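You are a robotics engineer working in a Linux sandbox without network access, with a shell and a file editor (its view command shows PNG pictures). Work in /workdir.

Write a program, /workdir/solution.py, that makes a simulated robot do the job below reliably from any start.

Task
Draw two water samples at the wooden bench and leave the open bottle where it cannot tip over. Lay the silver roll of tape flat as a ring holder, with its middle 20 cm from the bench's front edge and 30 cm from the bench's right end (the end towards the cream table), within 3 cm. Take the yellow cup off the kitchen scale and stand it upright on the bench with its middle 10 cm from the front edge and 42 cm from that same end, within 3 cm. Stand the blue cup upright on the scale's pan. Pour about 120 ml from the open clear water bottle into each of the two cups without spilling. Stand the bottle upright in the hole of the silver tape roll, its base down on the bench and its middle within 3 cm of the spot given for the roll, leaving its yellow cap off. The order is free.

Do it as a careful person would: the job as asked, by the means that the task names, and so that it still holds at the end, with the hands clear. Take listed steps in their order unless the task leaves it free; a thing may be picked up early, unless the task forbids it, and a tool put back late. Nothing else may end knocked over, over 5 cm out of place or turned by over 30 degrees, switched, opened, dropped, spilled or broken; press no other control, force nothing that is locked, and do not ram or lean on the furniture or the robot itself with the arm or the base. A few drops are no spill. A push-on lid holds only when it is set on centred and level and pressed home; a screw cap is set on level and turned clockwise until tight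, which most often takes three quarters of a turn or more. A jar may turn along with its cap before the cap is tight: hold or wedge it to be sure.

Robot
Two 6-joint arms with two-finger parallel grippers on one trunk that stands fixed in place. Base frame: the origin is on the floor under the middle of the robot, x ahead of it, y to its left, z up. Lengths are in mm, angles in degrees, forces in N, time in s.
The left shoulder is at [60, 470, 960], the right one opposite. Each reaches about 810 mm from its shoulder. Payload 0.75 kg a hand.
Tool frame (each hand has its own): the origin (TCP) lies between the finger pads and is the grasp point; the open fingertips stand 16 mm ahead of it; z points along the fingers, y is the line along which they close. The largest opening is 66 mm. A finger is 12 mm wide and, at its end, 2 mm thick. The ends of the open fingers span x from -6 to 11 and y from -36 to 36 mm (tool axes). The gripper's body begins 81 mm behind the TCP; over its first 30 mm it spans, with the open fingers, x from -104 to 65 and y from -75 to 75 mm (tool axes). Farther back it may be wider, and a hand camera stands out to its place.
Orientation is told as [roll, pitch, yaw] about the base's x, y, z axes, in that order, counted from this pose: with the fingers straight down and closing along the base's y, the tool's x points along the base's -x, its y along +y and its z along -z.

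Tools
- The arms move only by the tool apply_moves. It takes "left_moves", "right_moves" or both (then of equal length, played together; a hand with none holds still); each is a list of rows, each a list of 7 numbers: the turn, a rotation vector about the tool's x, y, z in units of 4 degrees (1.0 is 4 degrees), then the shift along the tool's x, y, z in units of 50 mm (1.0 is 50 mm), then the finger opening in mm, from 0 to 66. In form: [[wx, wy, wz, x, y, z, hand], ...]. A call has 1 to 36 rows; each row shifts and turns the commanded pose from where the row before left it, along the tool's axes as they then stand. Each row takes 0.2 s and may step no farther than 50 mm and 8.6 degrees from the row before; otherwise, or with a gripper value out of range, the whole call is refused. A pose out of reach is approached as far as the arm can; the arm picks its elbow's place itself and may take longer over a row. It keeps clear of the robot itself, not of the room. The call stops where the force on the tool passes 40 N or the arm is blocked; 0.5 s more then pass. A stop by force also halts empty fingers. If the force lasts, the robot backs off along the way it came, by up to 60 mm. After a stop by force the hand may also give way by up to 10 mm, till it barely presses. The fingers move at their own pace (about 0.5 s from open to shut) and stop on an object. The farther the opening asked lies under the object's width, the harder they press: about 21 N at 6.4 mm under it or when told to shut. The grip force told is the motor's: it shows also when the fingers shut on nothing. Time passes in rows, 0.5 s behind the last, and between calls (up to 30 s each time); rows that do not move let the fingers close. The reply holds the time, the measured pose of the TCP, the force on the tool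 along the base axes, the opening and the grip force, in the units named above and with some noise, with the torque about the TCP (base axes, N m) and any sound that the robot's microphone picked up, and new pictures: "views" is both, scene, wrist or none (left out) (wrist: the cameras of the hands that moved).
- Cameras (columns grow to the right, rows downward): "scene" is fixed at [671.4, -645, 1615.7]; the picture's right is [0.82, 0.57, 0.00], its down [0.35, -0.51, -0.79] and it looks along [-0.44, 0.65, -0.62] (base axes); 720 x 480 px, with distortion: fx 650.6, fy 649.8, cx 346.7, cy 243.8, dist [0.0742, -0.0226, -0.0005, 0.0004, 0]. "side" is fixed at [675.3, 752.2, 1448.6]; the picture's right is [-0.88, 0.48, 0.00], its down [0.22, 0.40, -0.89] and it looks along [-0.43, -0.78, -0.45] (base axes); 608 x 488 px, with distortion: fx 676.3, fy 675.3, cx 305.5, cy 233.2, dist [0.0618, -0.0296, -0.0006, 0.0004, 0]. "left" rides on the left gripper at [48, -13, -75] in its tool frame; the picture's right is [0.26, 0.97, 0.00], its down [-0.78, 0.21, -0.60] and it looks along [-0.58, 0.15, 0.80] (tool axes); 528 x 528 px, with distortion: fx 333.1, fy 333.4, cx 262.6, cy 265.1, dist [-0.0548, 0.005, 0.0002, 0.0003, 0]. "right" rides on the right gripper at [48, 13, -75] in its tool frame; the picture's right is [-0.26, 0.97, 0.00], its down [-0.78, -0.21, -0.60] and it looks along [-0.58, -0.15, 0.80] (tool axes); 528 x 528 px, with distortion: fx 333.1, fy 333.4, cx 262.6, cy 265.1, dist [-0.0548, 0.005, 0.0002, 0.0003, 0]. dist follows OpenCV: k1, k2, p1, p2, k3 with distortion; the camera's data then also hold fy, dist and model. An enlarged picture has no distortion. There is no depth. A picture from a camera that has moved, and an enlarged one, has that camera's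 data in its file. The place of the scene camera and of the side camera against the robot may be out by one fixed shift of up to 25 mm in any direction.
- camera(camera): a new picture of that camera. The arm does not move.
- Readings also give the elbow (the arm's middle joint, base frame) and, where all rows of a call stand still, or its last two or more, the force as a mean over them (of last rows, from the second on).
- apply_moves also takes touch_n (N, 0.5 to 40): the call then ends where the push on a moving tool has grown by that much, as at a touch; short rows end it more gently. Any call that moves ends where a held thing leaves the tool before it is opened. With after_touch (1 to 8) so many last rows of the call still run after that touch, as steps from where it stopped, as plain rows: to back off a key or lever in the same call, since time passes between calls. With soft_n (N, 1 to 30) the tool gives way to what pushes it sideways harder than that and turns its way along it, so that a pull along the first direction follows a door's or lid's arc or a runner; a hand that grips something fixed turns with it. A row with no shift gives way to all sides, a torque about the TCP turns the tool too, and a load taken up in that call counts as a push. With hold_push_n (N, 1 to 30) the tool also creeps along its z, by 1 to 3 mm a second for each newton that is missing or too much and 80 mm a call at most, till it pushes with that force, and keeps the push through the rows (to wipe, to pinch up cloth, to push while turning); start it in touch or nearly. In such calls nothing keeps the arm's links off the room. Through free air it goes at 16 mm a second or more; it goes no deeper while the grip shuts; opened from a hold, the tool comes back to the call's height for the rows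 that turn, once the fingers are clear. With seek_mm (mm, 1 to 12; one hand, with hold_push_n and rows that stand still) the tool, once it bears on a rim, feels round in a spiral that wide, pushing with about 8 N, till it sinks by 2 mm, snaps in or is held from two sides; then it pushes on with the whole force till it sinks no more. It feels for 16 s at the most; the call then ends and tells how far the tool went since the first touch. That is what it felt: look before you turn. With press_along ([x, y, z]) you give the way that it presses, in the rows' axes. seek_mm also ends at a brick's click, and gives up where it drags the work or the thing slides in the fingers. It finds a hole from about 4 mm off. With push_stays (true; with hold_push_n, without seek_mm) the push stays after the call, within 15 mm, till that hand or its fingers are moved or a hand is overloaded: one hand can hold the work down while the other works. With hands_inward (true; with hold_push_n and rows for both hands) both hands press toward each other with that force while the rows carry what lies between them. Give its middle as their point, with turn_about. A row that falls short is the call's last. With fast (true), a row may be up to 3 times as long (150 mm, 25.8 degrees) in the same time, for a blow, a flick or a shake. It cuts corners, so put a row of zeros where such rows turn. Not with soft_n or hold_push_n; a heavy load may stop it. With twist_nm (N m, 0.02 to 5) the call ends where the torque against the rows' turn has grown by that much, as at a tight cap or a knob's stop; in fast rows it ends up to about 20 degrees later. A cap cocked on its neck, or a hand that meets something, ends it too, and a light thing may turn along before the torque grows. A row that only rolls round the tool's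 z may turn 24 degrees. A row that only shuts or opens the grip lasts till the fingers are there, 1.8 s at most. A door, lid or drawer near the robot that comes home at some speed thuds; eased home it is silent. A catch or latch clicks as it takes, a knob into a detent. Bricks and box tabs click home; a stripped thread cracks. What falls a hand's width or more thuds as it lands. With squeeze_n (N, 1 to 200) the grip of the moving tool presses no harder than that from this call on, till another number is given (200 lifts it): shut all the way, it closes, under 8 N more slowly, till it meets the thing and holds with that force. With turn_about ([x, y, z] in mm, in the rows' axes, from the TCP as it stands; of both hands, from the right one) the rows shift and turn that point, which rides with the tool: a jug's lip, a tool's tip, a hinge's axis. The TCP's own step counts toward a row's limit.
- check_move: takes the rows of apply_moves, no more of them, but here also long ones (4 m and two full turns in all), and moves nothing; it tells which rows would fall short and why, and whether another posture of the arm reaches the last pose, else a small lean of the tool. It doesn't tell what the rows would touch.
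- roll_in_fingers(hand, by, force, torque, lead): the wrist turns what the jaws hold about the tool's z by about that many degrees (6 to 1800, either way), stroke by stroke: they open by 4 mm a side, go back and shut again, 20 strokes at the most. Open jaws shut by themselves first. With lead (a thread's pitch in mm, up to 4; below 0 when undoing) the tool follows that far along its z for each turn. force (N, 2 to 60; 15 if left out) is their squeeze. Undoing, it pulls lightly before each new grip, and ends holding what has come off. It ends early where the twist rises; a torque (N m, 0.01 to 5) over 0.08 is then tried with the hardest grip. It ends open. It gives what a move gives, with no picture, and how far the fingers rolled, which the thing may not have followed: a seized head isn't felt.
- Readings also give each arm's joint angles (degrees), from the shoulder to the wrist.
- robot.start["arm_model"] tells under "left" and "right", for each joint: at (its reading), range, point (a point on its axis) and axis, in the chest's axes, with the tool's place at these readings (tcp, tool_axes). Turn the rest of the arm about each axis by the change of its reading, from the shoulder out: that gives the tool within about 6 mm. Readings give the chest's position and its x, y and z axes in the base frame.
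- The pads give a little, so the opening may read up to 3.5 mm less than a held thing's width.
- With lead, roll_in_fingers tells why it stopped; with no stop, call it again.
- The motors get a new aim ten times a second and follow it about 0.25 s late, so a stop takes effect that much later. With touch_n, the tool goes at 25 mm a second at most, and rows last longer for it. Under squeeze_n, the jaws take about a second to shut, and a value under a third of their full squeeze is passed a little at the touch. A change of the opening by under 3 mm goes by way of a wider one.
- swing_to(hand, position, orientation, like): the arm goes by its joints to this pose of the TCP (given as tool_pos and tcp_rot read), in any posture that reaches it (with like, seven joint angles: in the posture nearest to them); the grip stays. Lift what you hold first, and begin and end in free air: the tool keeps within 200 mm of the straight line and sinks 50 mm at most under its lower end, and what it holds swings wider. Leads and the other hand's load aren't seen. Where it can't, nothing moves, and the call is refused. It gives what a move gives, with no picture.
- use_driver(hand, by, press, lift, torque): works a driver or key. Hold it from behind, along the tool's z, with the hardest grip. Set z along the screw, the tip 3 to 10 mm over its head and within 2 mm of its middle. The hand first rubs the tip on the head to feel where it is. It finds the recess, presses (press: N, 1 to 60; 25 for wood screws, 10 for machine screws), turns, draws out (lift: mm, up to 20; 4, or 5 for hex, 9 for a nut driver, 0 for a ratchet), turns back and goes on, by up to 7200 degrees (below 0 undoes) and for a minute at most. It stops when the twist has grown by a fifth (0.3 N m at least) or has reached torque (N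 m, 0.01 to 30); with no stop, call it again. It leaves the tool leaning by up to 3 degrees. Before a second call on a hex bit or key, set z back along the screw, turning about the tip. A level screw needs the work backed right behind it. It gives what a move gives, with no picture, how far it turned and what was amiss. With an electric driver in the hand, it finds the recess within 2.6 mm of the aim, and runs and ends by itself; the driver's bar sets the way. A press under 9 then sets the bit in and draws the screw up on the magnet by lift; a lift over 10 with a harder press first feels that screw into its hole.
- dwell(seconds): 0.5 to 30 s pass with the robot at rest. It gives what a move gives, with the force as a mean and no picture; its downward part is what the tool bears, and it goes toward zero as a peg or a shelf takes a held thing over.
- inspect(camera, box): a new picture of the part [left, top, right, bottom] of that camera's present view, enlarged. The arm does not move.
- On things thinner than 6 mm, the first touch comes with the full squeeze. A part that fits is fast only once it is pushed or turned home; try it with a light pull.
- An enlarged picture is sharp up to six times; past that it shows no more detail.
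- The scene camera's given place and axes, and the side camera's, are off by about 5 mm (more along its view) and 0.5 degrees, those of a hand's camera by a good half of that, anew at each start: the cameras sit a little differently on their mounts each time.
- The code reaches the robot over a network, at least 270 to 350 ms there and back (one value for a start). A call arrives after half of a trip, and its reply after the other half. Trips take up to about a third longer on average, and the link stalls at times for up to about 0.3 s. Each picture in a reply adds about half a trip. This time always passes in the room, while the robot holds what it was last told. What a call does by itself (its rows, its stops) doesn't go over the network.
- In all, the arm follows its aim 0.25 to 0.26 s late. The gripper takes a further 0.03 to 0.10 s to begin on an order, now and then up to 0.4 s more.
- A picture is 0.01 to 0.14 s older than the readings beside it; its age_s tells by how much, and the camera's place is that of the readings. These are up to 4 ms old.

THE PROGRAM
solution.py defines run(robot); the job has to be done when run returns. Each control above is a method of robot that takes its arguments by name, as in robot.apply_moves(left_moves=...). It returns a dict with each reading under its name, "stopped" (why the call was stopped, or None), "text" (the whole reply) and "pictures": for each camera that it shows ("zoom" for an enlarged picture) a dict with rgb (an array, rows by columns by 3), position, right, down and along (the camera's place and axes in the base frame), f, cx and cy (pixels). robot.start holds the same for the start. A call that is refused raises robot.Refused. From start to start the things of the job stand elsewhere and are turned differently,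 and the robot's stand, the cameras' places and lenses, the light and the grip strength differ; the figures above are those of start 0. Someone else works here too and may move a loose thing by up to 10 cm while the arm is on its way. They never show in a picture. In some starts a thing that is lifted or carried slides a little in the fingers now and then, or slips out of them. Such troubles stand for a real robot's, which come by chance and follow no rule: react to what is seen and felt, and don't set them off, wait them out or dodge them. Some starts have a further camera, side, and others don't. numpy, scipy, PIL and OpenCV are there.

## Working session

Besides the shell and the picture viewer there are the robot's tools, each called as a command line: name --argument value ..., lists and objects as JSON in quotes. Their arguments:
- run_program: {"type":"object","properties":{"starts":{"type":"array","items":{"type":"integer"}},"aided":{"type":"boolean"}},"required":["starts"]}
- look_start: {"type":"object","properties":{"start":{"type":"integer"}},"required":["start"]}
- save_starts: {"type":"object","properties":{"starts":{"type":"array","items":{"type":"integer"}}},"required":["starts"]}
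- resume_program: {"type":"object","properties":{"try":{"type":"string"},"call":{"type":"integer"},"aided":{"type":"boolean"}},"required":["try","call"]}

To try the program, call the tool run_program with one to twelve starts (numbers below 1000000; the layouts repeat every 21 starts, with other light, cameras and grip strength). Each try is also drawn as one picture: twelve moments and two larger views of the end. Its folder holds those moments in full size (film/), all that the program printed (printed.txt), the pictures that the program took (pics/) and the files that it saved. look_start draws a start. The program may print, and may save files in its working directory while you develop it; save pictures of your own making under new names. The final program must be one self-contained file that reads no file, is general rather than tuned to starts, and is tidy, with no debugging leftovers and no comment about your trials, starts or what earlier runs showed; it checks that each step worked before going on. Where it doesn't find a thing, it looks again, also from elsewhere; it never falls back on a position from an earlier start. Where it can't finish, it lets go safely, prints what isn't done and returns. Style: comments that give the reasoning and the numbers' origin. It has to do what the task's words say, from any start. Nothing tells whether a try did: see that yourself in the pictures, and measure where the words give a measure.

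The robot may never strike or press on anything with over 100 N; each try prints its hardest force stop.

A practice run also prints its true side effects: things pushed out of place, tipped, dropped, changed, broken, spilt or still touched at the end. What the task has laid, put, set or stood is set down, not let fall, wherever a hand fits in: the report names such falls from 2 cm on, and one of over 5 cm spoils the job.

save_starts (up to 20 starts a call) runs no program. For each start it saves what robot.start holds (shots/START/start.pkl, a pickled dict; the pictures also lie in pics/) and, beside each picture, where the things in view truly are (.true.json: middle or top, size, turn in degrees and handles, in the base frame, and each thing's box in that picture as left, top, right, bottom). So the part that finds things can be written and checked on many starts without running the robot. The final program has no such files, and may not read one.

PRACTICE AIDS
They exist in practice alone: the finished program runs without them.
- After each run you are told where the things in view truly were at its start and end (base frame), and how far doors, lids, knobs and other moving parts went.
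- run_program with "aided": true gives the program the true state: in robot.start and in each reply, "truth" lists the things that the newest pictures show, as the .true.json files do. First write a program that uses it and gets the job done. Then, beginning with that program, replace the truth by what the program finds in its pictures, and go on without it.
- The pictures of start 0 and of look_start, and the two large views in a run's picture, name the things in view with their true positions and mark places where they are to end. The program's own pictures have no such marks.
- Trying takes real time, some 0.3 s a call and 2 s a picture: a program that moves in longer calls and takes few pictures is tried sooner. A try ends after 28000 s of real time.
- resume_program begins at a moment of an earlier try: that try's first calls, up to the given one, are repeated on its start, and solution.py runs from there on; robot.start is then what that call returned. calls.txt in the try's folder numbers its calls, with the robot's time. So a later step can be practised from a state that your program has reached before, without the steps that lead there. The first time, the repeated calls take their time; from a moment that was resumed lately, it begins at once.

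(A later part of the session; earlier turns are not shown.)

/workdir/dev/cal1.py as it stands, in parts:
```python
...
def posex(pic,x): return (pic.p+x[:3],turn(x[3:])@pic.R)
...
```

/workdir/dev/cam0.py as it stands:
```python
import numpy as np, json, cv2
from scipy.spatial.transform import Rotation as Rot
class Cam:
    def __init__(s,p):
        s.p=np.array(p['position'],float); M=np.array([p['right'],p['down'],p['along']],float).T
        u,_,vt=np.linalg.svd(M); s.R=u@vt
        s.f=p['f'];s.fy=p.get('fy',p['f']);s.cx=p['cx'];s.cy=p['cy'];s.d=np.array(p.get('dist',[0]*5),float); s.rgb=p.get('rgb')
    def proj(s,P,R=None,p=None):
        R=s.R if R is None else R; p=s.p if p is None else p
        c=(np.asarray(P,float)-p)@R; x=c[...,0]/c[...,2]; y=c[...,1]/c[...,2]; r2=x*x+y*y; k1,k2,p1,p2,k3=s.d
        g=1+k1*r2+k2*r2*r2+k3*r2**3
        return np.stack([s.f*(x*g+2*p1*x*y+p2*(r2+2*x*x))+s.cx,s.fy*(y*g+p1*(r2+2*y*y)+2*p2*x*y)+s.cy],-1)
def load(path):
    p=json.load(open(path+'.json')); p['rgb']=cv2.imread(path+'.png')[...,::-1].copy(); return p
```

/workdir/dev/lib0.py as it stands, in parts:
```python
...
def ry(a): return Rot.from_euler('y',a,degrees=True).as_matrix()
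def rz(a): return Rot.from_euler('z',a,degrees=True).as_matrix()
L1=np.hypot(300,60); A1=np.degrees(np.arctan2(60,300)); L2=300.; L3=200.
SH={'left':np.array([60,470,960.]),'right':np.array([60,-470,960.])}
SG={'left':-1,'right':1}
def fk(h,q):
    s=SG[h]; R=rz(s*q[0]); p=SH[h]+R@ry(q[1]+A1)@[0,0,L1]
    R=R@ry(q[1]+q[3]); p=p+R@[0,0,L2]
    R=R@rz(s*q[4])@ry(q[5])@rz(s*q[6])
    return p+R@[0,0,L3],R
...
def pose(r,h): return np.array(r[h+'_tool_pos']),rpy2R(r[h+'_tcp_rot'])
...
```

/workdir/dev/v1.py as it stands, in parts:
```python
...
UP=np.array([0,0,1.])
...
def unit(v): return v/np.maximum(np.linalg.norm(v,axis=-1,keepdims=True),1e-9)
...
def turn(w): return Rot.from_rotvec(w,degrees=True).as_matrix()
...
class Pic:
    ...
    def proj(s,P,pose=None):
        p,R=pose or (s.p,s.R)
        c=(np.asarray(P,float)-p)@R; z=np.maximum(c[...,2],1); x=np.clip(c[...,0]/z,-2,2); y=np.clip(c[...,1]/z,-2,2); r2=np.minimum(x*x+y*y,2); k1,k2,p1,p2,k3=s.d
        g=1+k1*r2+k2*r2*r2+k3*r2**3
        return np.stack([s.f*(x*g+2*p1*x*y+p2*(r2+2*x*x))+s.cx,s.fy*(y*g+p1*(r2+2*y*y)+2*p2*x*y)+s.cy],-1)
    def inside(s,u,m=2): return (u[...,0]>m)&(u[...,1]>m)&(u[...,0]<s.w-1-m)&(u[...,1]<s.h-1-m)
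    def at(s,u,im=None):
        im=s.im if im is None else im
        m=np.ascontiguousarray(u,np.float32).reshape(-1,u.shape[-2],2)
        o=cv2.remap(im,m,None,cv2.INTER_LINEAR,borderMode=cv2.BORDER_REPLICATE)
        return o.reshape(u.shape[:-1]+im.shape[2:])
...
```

```bash
cd /workdir/dev && cat > cal4.py <<'E'
from v1 import *
import pickle,lib0
from lib0 import rz,ry,rx,SH,SG,A1,L1,L2,L3
from scipy.optimize import least_squares
np.set_printoptions(precision=2,suppress=True,linewidth=200)
out=pickle.load(open('cal3.pkl','rb'))
def joints(h,q):
    s=SG[h]; ax=[];pt=[]; R=np.eye(3); p=SH[h]
    ax.append(UP);pt.append(p); R=rz(s*q[0]); ax.append(R[:,1]);pt.append(p)
    p=p+R@ry(q[1]+A1)@[0,0,L1]; ax.append(R[:,1]);pt.append(p); R=R@ry(q[1]+q[3]); p=p+R@[0,0,L2]
    ax.append(R[:,2]);pt.append(p); R=R@rz(s*q[4]); ax.append(R[:,1]);pt.append(p); R=R@ry(q[5]); ax.append(R[:,2]);pt.append(p); R=R@rz(s*q[6])
    return np.array(ax),np.array(pt),p+R@[0,0,L3],R
def basis(o):
    h=o['h']; ax,pt,tcp,R=joints(h,o['r'][h+'_joint angles']); c=o['p']; k=np.pi/180
    col=lambda a,p: np.r_[np.cross(a,c-p)*k,a]
    B={}
    B['joint']=[col(a,p) for a,p in zip(ax,pt)]
    B['camrot']=[col(R[:,i],c) for i in range(3)]
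    B['tcprot']=[col(R[:,i],tcp) for i in range(3)]
    B['campos']=[np.r_[R[:,i],0,0,0] for i in range(3)]
    B['basetilt']=[col(np.eye(3)[i],SH[h]) for i in range(2)]
    B['basepos']=[np.r_[np.eye(3)[i],0,0,0] for i in range(3)]
    ms=[(.8,(pt[1]+pt[2])/2,1),(.8,(pt[2]+pt[3])/2,2),(.9,pt[3]+R[:,2]*80,5)]
    tau=[sum(np.cross(p-pt[j],[0,0,-9.81*m])@ax[j]/1000 for m,p,l in ms if l>=j) for j in range(6)]
    B['sag']=[B['joint'][j]*tau[j] for j in (1,2,4)]
    B['lash']=[B['joint'][j]*np.tanh(tau[j]/.05) for j in (1,2,4)]
    q=np.radians(np.array(o['r'][h+'_joint angles'])[[0,1,3,4,5,6]])
    B['gain']=[B['joint'][j]*(q[j]-[.7,-.2,1.8,0,1,0][j]) for j in range(6)]
    return B
PR=dict(joint=3,camrot=.3,tcprot=3,campos=3,basetilt=.5,basepos=3,sag=.5,lash=.5,gain=1)
for use in (['tcprot','campos'],['joint','camrot','campos'],['joint','camrot','campos','sag'],['joint','camrot','campos','gain'],['joint','camrot','campos','basetilt','basepos'],['joint','tcprot','campos'],['joint','tcprot','campos','sag'],['joint','tcprot','campos','sag','basetilt','basepos']):
    print(use); tot=[];ee=[]
    for s in (2,4,5):
        for h in ('right','left'):
            O=[o for o in out if o['s']==s and o['h']==h and not(o['i']==19 and s!=4)]
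            A=[np.array(sum((basis(o)[k] for k in use),[])).T for o in O]; pr=np.hstack([[PR[k]]*len(basis(O[0])[k]) for k in use])
            W=[np.linalg.inv(np.linalg.inv(o['H']/2+1e-6*np.eye(6))+np.diag([.7]*3+[.15]*3)**2) for o in O]
            z=np.linalg.solve(np.diag(1/pr**2.)+sum(a.T@w@a for a,w in zip(A,W)),sum(a.T@w@o['x'] for a,w,o in zip(A,W,O)))
            E=np.array([o['x']-a@z for a,o in zip(A,O)]); chi=np.mean([e@w@e for e,w in zip(E,W)])/6; tot.append(chi); ee.append(E)
            if len(use)>=3 and use[-1] in('sag',): print('  ',s,h,z,round(chi,2))
    print('   chi',np.array(tot),'rms',np.sqrt((np.vstack(ee)**2).mean(0)))
E
python3 cal4.py
```

```text
['tcprot', 'campos']
   chi [53.38 18.67 36.4  37.18 13.04 10.5 ] rms [3.03 3.   3.41 1.24 0.99 1.69]
['joint', 'camrot', 'campos']
   chi [0.96 1.   0.8  0.92 0.74 0.69] rms [1.67 1.76 1.96 0.25 0.31 0.3 ]
['joint', 'camrot', 'campos', 'sag']
   2 right [ 0.79  2.15 -1.37 -3.    2.28 -4.66 -0.05  0.35 -0.06 -0.96  0.94  2.19 -0.18 -0.04 -0.35] 0.52
   2 left [-1.69 -0.6   0.76  2.69 -2.26 -1.35 -0.52 -0.03  0.02  0.63 -3.27  1.51 -0.01 -0.01  0.15] 0.99
   4 right [-0.42 -1.98  1.37  2.02 -2.44 -1.79 -0.01  0.4  -0.05 -2.84  3.49 -3.15  0.13 -0.05  0.25] 0.49
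   4 left [-1.3   1.8  -1.68  3.84  1.03 -1.59 -0.29 -0.29  0.01  2.32 -3.3   1.31 -0.1   0.09 -0.43] 0.76
   5 right [-0.66  1.28 -1.96  1.03  1.61  1.23  0.13  0.31  0.06 -0.6  -5.52 -3.4  -0.03  0.25 -0.33] 0.56
   5 left [-1.44 -0.73  0.09  1.8  -1.88 -2.74 -0.32 -0.1   0.01 -1.22 -3.69 -0.59  0.06  0.05 -0.17] 0.59
   chi [0.52 0.99 0.49 0.76 0.56 0.59] rms [1.69 1.77 1.59 0.25 0.34 0.3 ]
['joint', 'camrot', 'campos', 'gain']
   chi [0.38 0.89 0.4  0.73 0.59 0.47] rms [1.62 1.68 1.56 0.24 0.32 0.3 ]
['joint', 'camrot', 'campos', 'basetilt', 'basepos']
   chi [0.29 0.72 0.13 0.73 0.16 0.47] rms [1.34 1.64 1.54 0.24 0.29 0.27]
['joint', 'tcprot', 'campos']
   chi [0.96 0.99 0.8  0.9  0.74 0.68] rms [1.66 1.72 1.94 0.24 0.32 0.3 ]
['joint', 'tcprot', 'campos', 'sag']
   2 right [ 0.79  2.12 -1.36 -2.99  2.26 -2.36 -0.06  0.38 -2.36 -0.54  1.05  2.55 -0.18 -0.04 -0.32] 0.52
   2 left [-1.69 -0.56  0.71  2.66 -2.21 -0.66 -0.6  -0.08 -0.66  0.64 -2.63  1.29 -0.01 -0.01  0.15] 0.98
   4 right [-0.41 -2.05  1.38  2.03 -2.48 -0.92 -0.02  0.46 -0.92 -2.42  3.52 -2.68  0.13 -0.04  0.32] 0.48
   4 left [-1.32  1.91 -1.75  3.84  1.16 -0.8  -0.35 -0.43 -0.8   1.99 -2.89  0.71 -0.1   0.08 -0.45] 0.74
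   5 right [-0.66  1.26 -1.94  1.04  1.59  0.65  0.13  0.33  0.65 -0.18 -5.74 -3.13 -0.03  0.24 -0.31] 0.56
   5 left [-1.45 -0.68  0.08  1.79 -1.83 -1.37 -0.37 -0.15 -1.37 -1.28 -3.28 -0.84  0.06  0.04 -0.17] 0.59
   chi [0.52 0.98 0.48 0.74 0.56 0.59] rms [1.69 1.73 1.57 0.24 0.34 0.3 ]
['joint', 'tcprot', 'campos', 'sag', 'basetilt', 'basepos']
   chi [0.27 0.72 0.12 0.69 0.13 0.47] rms [1.36 1.58 1.47 0.21 0.3  0.27]
```

```bash
cd /workdir/dev
python3 - <<'E'
import cv2,numpy as np
o=[]
for h in('right','left'):
    A=np.array([cv2.imread(f'/workdir/shots/{s}/pics/000_{h}.png').max(2) for s in range(40)])
    m=(A<60).mean(0); o.append(cv2.cvtColor((255-m*255).astype(np.uint8),cv2.COLOR_GRAY2BGR))
import json
print([ (json.load(open(f'/workdir/shots/{s}/pics/000_right.json'))['f'],json.load(open(f'/workdir/shots/{s}/pics/000_left.json'))['cx']) for s in range(8)])
a=cv2.imread('/workdir/runs/005_start4/pics/028_right.png'); a=(255*(a/255.)**.5).astype(np.uint8)
W=np.hstack(o+[a]); W=cv2.resize(W,None,fx=1.2,fy=1.2)
cv2.imwrite('m.png',W)
E
```

```text
[(333.1, 262.6), (333.1, 262.6), (333.1, 262.6), (333.1, 262.6), (333.1, 262.6), (333.1, 262.6), (333.1, 262.6), (333.1, 262.6)]
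```

View /workdir/dev/m.png

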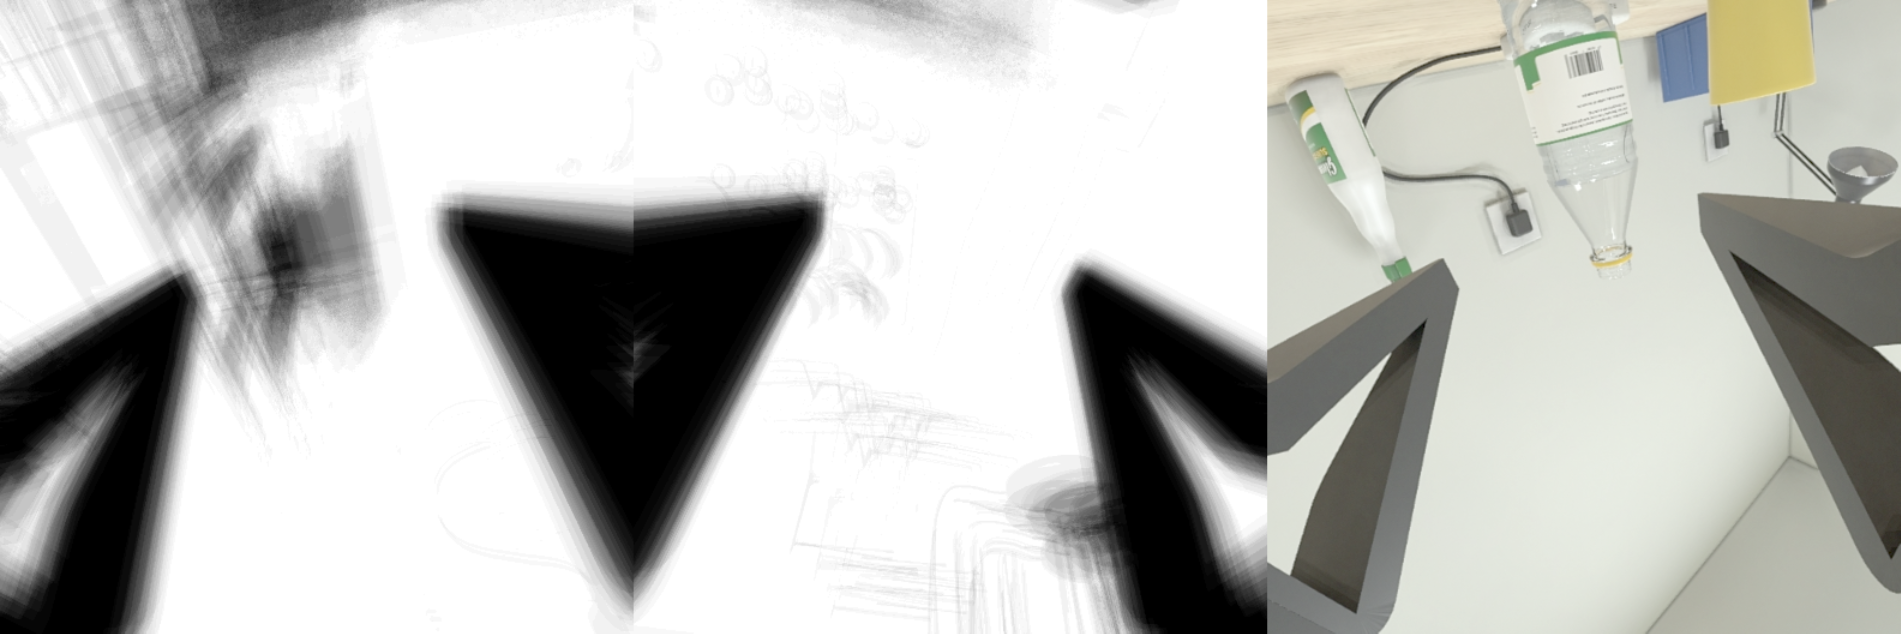

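```bash
cd /workdir/dev && cat > fing.py <<'E'
from v1 import *
from cam0 import load
import pickle,lib0
from scipy.optimize import least_squares
from scipy.optimize._numdiff import approx_derivative
from scipy.sparse import lil_matrix
np.set_printoptions(precision=2,suppress=True,linewidth=200)
pics=[];nom={'left':[],'right':[]}
for s in range(40):
    st=pickle.load(open(f'/workdir/shots/{s}/start.pkl','rb'))
    for h in('right','left'):
        pic=Pic(st['pictures'][h],1); p,R=lib0.pose(st,h); nom[h].append((R.T@(pic.p-p),R.T@pic.R)); pics.append((h,pic,st[h+'_opening']))
NOM={h:(np.mean([a for a,b in v],0),Rot.from_matrix([b for a,b in v]).mean().as_matrix()) for h,v in nom.items()}
print(NOM); print([p[2] for p in pics[:10]])
def back(h,pic,u,y):
    p,R=NOM[h]; K=np.array([[pic.f,0,pic.cx],[0,pic.fy,pic.cy],[0,0,1]]); d=R@np.r_[cv2.undistortPoints(np.array([[u]],float),K,pic.d).ravel(),1]; return p+d*(y-p[1])/d[1]
pic=pics[0][1]
for u,y in(((365,172),33),((366,202),33),((510,485),33),((149,223),-33),((163,246),-33),((105,510),-33),((520,185),45),((5,305),-45)): print(u,back('right',pic,u,y))
E
python3 fing.py
```

```text
{'left': (array([ 48.31, -12.84, -74.56]), array([[ 0.26, -0.78, -0.58],
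       [ 0.97,  0.21,  0.15],
       [ 0.  , -0.6 ,  0.8 ]])), 'right': (array([ 48.37,  12.82, -73.72]), array([[-0.26, -0.78, -0.58],
       [ 0.97, -0.21, -0.15],
       [ 0.  , -0.6 ,  0.8 ]]))}
[65.7, 65.9, 65.9, 65.9, 66.1, 66.1, 66.2, 66.0, 66.0, 66.0]
(365, 172) [ 5.24 33.   21.91]
(366, 202) [-6.19 33.   24.46]
(510, 485) [ -9.23  33.   -56.82]
(149, 223) [  9.43 -33.    13.94]
(163, 246) [  0.07 -33.    15.07]
(105, 510) [-12.36 -33.   -53.68]
(520, 185) [ 20.19  45.   -28.21]
(5, 305) [ 19.99 -45.   -29.51]
```

```bash
cd /workdir/dev && cat >> fing.py <<'E'
print(np.array([a for a,b in nom['right']]).std(0),np.array([a for a,b in nom['left']]).std(0))
# A,B tip corners; C back along the -x edge; A2,E the +x outer edge
V=np.array([[7,32,16],[-3,32,16],[-11,33,-55],[8,34,15],[20,45,-29.]])
t=np.linspace(.1,.9,12)[:,None]
def model(V,op):
    P=[];T=[];I=[]
    for s in(1,-1):
        W=(V+[0,(op-66)/2,0])*[1,s,1]
        for a,b,tt in((0,1,t[2:-2:2]),(1,2,t*.9),(3,4,t)):
            P.append(W[a]+(W[b]-W[a])*tt);T.append(np.repeat(unit(W[b]-W[a])[None],len(tt),0));I.append(np.repeat([[3,s*37,-15]],len(tt),0))
    return np.vstack(P),np.vstack(T),np.vstack(I)
def pose(h,x): return NOM[h][0]+x[:3],turn(x[3:])@NOM[h][1]
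def meas(h,pic,op,V,x,L):
    P,T,I=model(V,op); ps=pose(h,x); u=pic.proj(P,ps); n=unit(pic.proj(P+T*.3,ps)-u)[:,::-1]*[1,-1]; n*=np.where(((u-pic.proj(I,ps))*n).sum(1)<0,-1,1)[:,None]
    tt=np.arange(-L-4,L+4.01,.5); pr=pic.at(u[:,None]+n[:,None]*tt[None,:,None]).max(-1); 
    g=(np.roll(pr,-2,1)-np.roll(pr,2,1)); r=g/(np.roll(pr,4,1)+40); r[:,:8]=0;r[:,-8:]=0; i=r.argmax(1); k=np.arange(len(u))
    J=i[:,None]+np.arange(-4,5); w=g[k[:,None],J]; w=np.maximum(w-.6*w.max(1,keepdims=True),0)+1e-9
    return u+n*((w*tt[J]).sum(1)/w.sum(1))[:,None],n,(r[k,i]>.25)&pic.inside(u,6)
def res(h,pic,op,V,x,M): return np.r_[((M[0]-pic.proj(model(V,op)[0],pose(h,x)))*M[1]).sum(1)*M[2],x[:3]/5,x[3:]/.7]
X=np.zeros((80,6))
for L in(25,18,12,8,5,4,3):
    Ms=[meas(h,pic,66,V,x,L) for (h,pic,op),x in zip(pics,X)]; n=len(Ms[0][0])+6
    def f(z):
        v=z[:15].reshape(5,3); return np.r_[np.hstack([res(h,pic,66,v,x,M) for (h,pic,op),x,M in zip(pics,z[15:].reshape(-1,6),Ms)]),(v-V).ravel()*.05,(v[2,2]+55,v[4,2]+29,v[3,2]-15)]
    S=lil_matrix((80*n+18,495)); S[:,:15]=1
    for j in range(80): S[j*n:j*n+n,15+6*j:21+6*j]=1
    z=np.r_[V.ravel(),X.ravel()]
    for k in range(4):
        e=f(z); J=approx_derivative(f,z,method='2-point',abs_step=1e-3,sparsity=S).toarray(); w=1/(1+(e/max(.7,L/4))**2); w[-18:]=1
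        z=z-np.linalg.solve(J.T@(J*w[:,None]),J.T@(w*e))
    V=z[:15].reshape(5,3); X=z[15:].reshape(-1,6); e=f(z)
print(V,np.median(np.abs(e[e!=0]))); print(X[::2].mean(0),X[::2].std(0),X[1::2].mean(0),X[1::2].std(0)); print(X[[4,5,8,9,10,11]])
E=e[:80*n].reshape(80,n); print(np.array([np.median(E[:,j][E[:,j]!=0]) if (E[:,j]!=0).any() else 9 for j in range(n)]))
E
python3 fing.py | tail -22
```

```text
(366, 202) [-6.19 33.   24.46]
(510, 485) [ -9.23  33.   -56.82]
(149, 223) [  9.43 -33.    13.94]
(163, 246) [  0.07 -33.    15.07]
(105, 510) [-12.36 -33.   -53.68]
(520, 185) [ 20.19  45.   -28.21]
(5, 305) [ 19.99 -45.   -29.51]
[0.65 0.54 0.28] [0.42 0.31 0.13]
[[-66.48  32.81  28.34]
 [  1.43  30.62   5.34]
 [-20.15  36.54 -55.  ]
 [ 10.33  30.77  15.  ]
 [ 19.58  48.53 -29.  ]] 0.06498046133450763
[ 0.24 -1.    0.09 -0.02  0.02 -0.06] [2.41 1.96 2.47 0.14 0.17 0.19] [-0.24  1.08 -0.06 -0.09 -0.02 -0.04] [2.18 1.33 2.65 0.14 0.14 0.14]
[[ 0.05 -1.03  2.14 -0.1   0.36 -0.19]
 [ 0.99 -0.52  0.01 -0.23 -0.03  0.18]
 [-1.49  0.89 -2.5  -0.05  0.12 -0.09]
 [ 1.15 -0.56  2.79 -0.08  0.07 -0.04]
 [-0.12 -4.9  -0.99  0.27  0.26  0.24]
 [-1.51 -0.21  0.14  0.02 -0.05 -0.36]]
[-0.28  1.9  -0.75  3.55  0.    0.    0.01 -0.01  0.   -0.02 -0.01 -0.03 -0.02  0.06 -0.01 -0.01 -0.21  0.01  0.03  0.02  0.01  0.02  0.01  0.02  0.02  0.    0.01  0.   -0.25 -0.17  2.12 -0.25 -0.02
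  0.02  0.01  0.02 -0.   -0.03 -0.03 -0.02 -0.01  0.02  0.02  0.01 -0.13  0.08  0.08  0.05  0.03  0.02  0.01 -0.   -0.01 -0.02 -0.03 -0.01  0.02  0.01  0.   -0.1  -0.02 -0.11]
```

```bash
cd /workdir/dev && python3 - <<'E'
s=open('fing.py').read()
s=s.replace("V=np.array([[7,32,16],[-3,32,16],[-11,33,-55],[8,34,15],[20,45,-29.]])","V=np.array([[7,32,17],[-3,32,17],[-20,37,-55],[9,32,17],[20,49,-29.]])")
s=s.replace("(v-V).ravel()*.05,(v[2,2]+55,v[4,2]+29,v[3,2]-15)]","(v-V).ravel()*.01,(v[2,2]+55,v[4,2]+29,v[3,2]-v[0,2]),(v[0,0]-v[3,0],v[0,1]-v[1,1],v[0,2]-v[1,2])]").replace("80*n+18","80*n+21").replace("w[-18:]","w[-21:]")
s=s.replace("X=np.zeros((80,6))","X=np.load('fx.npy') if 0 else np.zeros((80,6))").replace("for L in(25,18,12,8,5,4,3)","for L in(25,18,12,8,5,4,3,3,3)").replace("x[:3]/5,x[3:]/.7","x[:3]/2.5,x[3:]/.3")
s=s.replace("for a,b,tt in((0,1,t[2:-2:2])","for a,b,tt in((0,1,t[3:-3:1])")
open('fing.py','w').write(s)
E
python3 fing.py | tail -15
```

```text
[0.65 0.54 0.28] [0.42 0.31 0.13]
[[ 11.44  30.52  10.03]
 [  2.5   30.44   9.94]
 [-20.54  36.72 -55.  ]
 [ 11.44  32.64  10.03]
 [ 19.55  48.59 -29.  ]] 0.06609733595640928
[ 0.2  -0.87  0.16 -0.02  0.03 -0.01] [2.42 2.   2.49 0.13 0.15 0.17] [-0.27  1.04 -0.02 -0.04 -0.01 -0.06] [2.2  1.33 2.69 0.14 0.12 0.13]
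[[-0.02 -0.84  2.32 -0.06  0.36 -0.12]
 [ 0.95 -0.63  0.13 -0.2  -0.04  0.14]
 [-1.54  1.07 -2.38 -0.02  0.12 -0.03]
 [ 1.16 -0.62  2.84 -0.04  0.04 -0.06]
 [-0.05 -4.93 -0.84  0.22  0.18  0.22]
 [-1.54 -0.28  0.21  0.06 -0.05 -0.38]]
[-0.02 -0.02 -0.02 -0.01  0.   -0.01  0.04  0.03  0.03  0.02  0.01 -0.   -0.   -0.03 -0.04 -0.   -0.02 -0.02 -0.03 -0.02 -0.03 -0.   -0.02 -0.02  0.01 -0.   -0.01  0.    0.01  0.04  0.02  0.    0.
  0.02  0.02 -0.   -0.02 -0.04 -0.02 -0.01 -0.02 -0.01 -0.01 -0.01 -0.01  0.02  0.05  0.03  0.04  0.03  0.04 -0.    0.01 -0.   -0.   -0.01 -0.03  0.01 -0.   -0.    0.04  0.07  0.04 -0.12 -0.03 -0.19]
```

```bash
cd /workdir/dev
python3 - <<'E'
from v1 import *
import pickle,lib0
np.set_printoptions(precision=2,suppress=True,linewidth=200)
log=pickle.load(open('/workdir/runs/003_start0/log.pkl','rb'))
for r in log:
    for h in('right','left'):
        if h in r['pictures']:
            pic=Pic(r['pictures'][h],1); p,R=lib0.pose(r,h); pf,Rf=lib0.fk(h,r[h+'_joint angles'])
            print(h,R.T@(pic.p-p),(R.T@pic.R).ravel().round(3),'fk',pf-p,Rot.from_matrix(Rf@R.T).as_rotvec(degrees=True))
for s in (2,4):
  log=pickle.load(open(f'/workdir/runs/005_start{s}/log.pkl','rb'))
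  for r in log[:21:3]:
    h=r['hand']; pic=Pic(r['pictures'][h],1); p,R=lib0.pose(r,h); pf,Rf=lib0.fk(h,r[h+'_joint angles'])
    print(h,R.T@(pic.p-p),'fk',pf-p,Rot.from_matrix(Rf@R.T).as_rotvec(degrees=True),'cmd',p-r['cmd'][0])
E
```

```text
right [ 49.35  12.3  -73.81] [-0.26 -0.78 -0.58  0.97 -0.21 -0.15 -0.   -0.6   0.8 ] fk [0.41 0.28 0.17] [0.03 0.01 0.07]
right [ 49.41  12.56 -74.29] [-0.26 -0.78 -0.58  0.97 -0.21 -0.15 -0.   -0.6   0.8 ] fk [ 0.27  0.53 -0.3 ] [-0.03  0.1   0.06]
right [ 49.48  12.51 -75.24] [-0.26 -0.78 -0.58  0.97 -0.21 -0.15 -0.   -0.6   0.8 ] fk [ 0.46  0.36 -0.41] [-0.15  0.02  0.03]
right [ 49.38  13.01 -75.24] [-0.26 -0.78 -0.58  0.97 -0.21 -0.15 -0.   -0.6   0.8 ] fk [ 0.32  0.4  -0.46] [-0.09  0.06 -0.02]
right [ 49.64  12.68 -74.97] [-0.26 -0.77 -0.58  0.97 -0.21 -0.15 -0.   -0.6   0.8 ] fk [ 0.51  0.45 -0.41] [-0.05 -0.04  0.03]
left [ 47.91 -13.34 -74.59] [ 0.26 -0.78 -0.58  0.97  0.2   0.15 -0.   -0.6   0.8 ] fk [ 0.13 -0.43 -0.22] [ 0.01  0.11 -0.05]
right [ 47.92  12.39 -73.53] fk [ 0.42  0.12 -0.1 ] [0.01 0.04 0.1 ] cmd [ 3.9  2.8 -4.6]
right [ 46.95  11.61 -73.24] fk [ 0.5   0.2  -0.22] [0.02 0.02 0.11] cmd [-2.  -0.7 -6. ]
right [ 49.23  13.45 -73.28] fk [0.62 0.24 0.04] [-0.05 -0.04 -0.02] cmd [ 2.4  1.  -4.3]
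right [ 48.13  13.9  -73.88] fk [0.52 0.17 0.35] [-0.1  -0.11 -0.  ] cmd [ 1.9  1.1 -5. ]
left [ 48.63 -13.15 -74.77] fk [ 0.19 -0.14 -0.34] [ 0.01 -0.01 -0.05] cmd [ 2.1  0.8 -4.1]
left [ 48.74 -12.77 -74.33] fk [ 0.19 -0.68  0.05] [-0.03 -0.05  0.02] cmd [-0.6  0.  -1.9]
left [ 48.69 -12.26 -74.85] fk [ 0.29 -0.47 -0.06] [0.1  0.02 0.07] cmd [-0.5 -2.  -9.3]
right [ 47.32  13.36 -73.91] fk [ 0.6  -0.17 -0.15] [-0.06  0.05  0.  ] cmd [-0.4 -1.7 -3. ]
right [ 46.73  12.34 -73.38] fk [-0.02  0.59 -0.23] [-0.08  0.05  0.16] cmd [-2.4 -1.3 -4.5]
right [ 48.36  13.4  -72.98] fk [ 0.31  0.65 -0.35] [-0.   -0.01 -0.02] cmd [ 1.6  1.4 -7.2]
right [ 48.04  13.42 -73.94] fk [ 0.56  0.26 -0.1 ] [-0.09  0.02 -0.08] cmd [ 2.1  1.  -8.2]
left [ 48.68 -13.19 -74.69] fk [ 0.1  -0.39 -0.58] [ 0.08  0.06 -0.1 ] cmd [ 0.5  0.2 -3.6]
left [ 48.69 -11.96 -74.62] fk [ 0.65 -0.25 -0.55] [0.09 0.03 0.01] cmd [-0.3  0.3 -2.1]
left [ 48.64 -12.69 -75.05] fk [ 0.52 -0.89  0.44] [ 0.   -0.    0.02] cmd [ 1.   0.  -8.5]
```

```bash
cd /workdir/dev && python3 - <<'E'
from cal1 import *
res=pickle.load(open('cal1.pkl','rb')); out=pickle.load(open('cal3.pkl','rb'))
ims=[]
for s,i in((5,14),(5,21),(4,21),(2,15),(2,3),(4,14)):
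    r=[r for r in res if r[0]==s and r[1]==i][0]; o=[o for o in out if o['s']==s and o['i']==i][0]; pic=r[3]; c=r[5]['yellow']+[2,0,0]
    a,b=np.meshgrid(np.arange(-110,110,.35),np.arange(-130,130,.35))
    P=c+np.stack([-b,-a,0*a],-1); im=pic.at(pic.proj(P,posex(pic,o['x']))).clip(0,255).astype(np.uint8)
    for k in range(-100,101,20):
        cv2.line(im,(int((k+110)/.35),0),(int((k+110)/.35),8),(255,0,0)); cv2.line(im,(0,int((k+130)/.35)),(8,int((k+130)/.35)),(255,0,0))
    f=lambda a,b:(int((a+110)/.35),int((b+130)/.35))
    cv2.rectangle(im,f(-85,-110),f(85,110),(255,0,0)); ims.append(im)
cv2.imwrite('m.png',np.vstack([np.hstack(ims[:3]),np.hstack(ims[3:])])[...,::-1])
E
```

```text
(no output)
```

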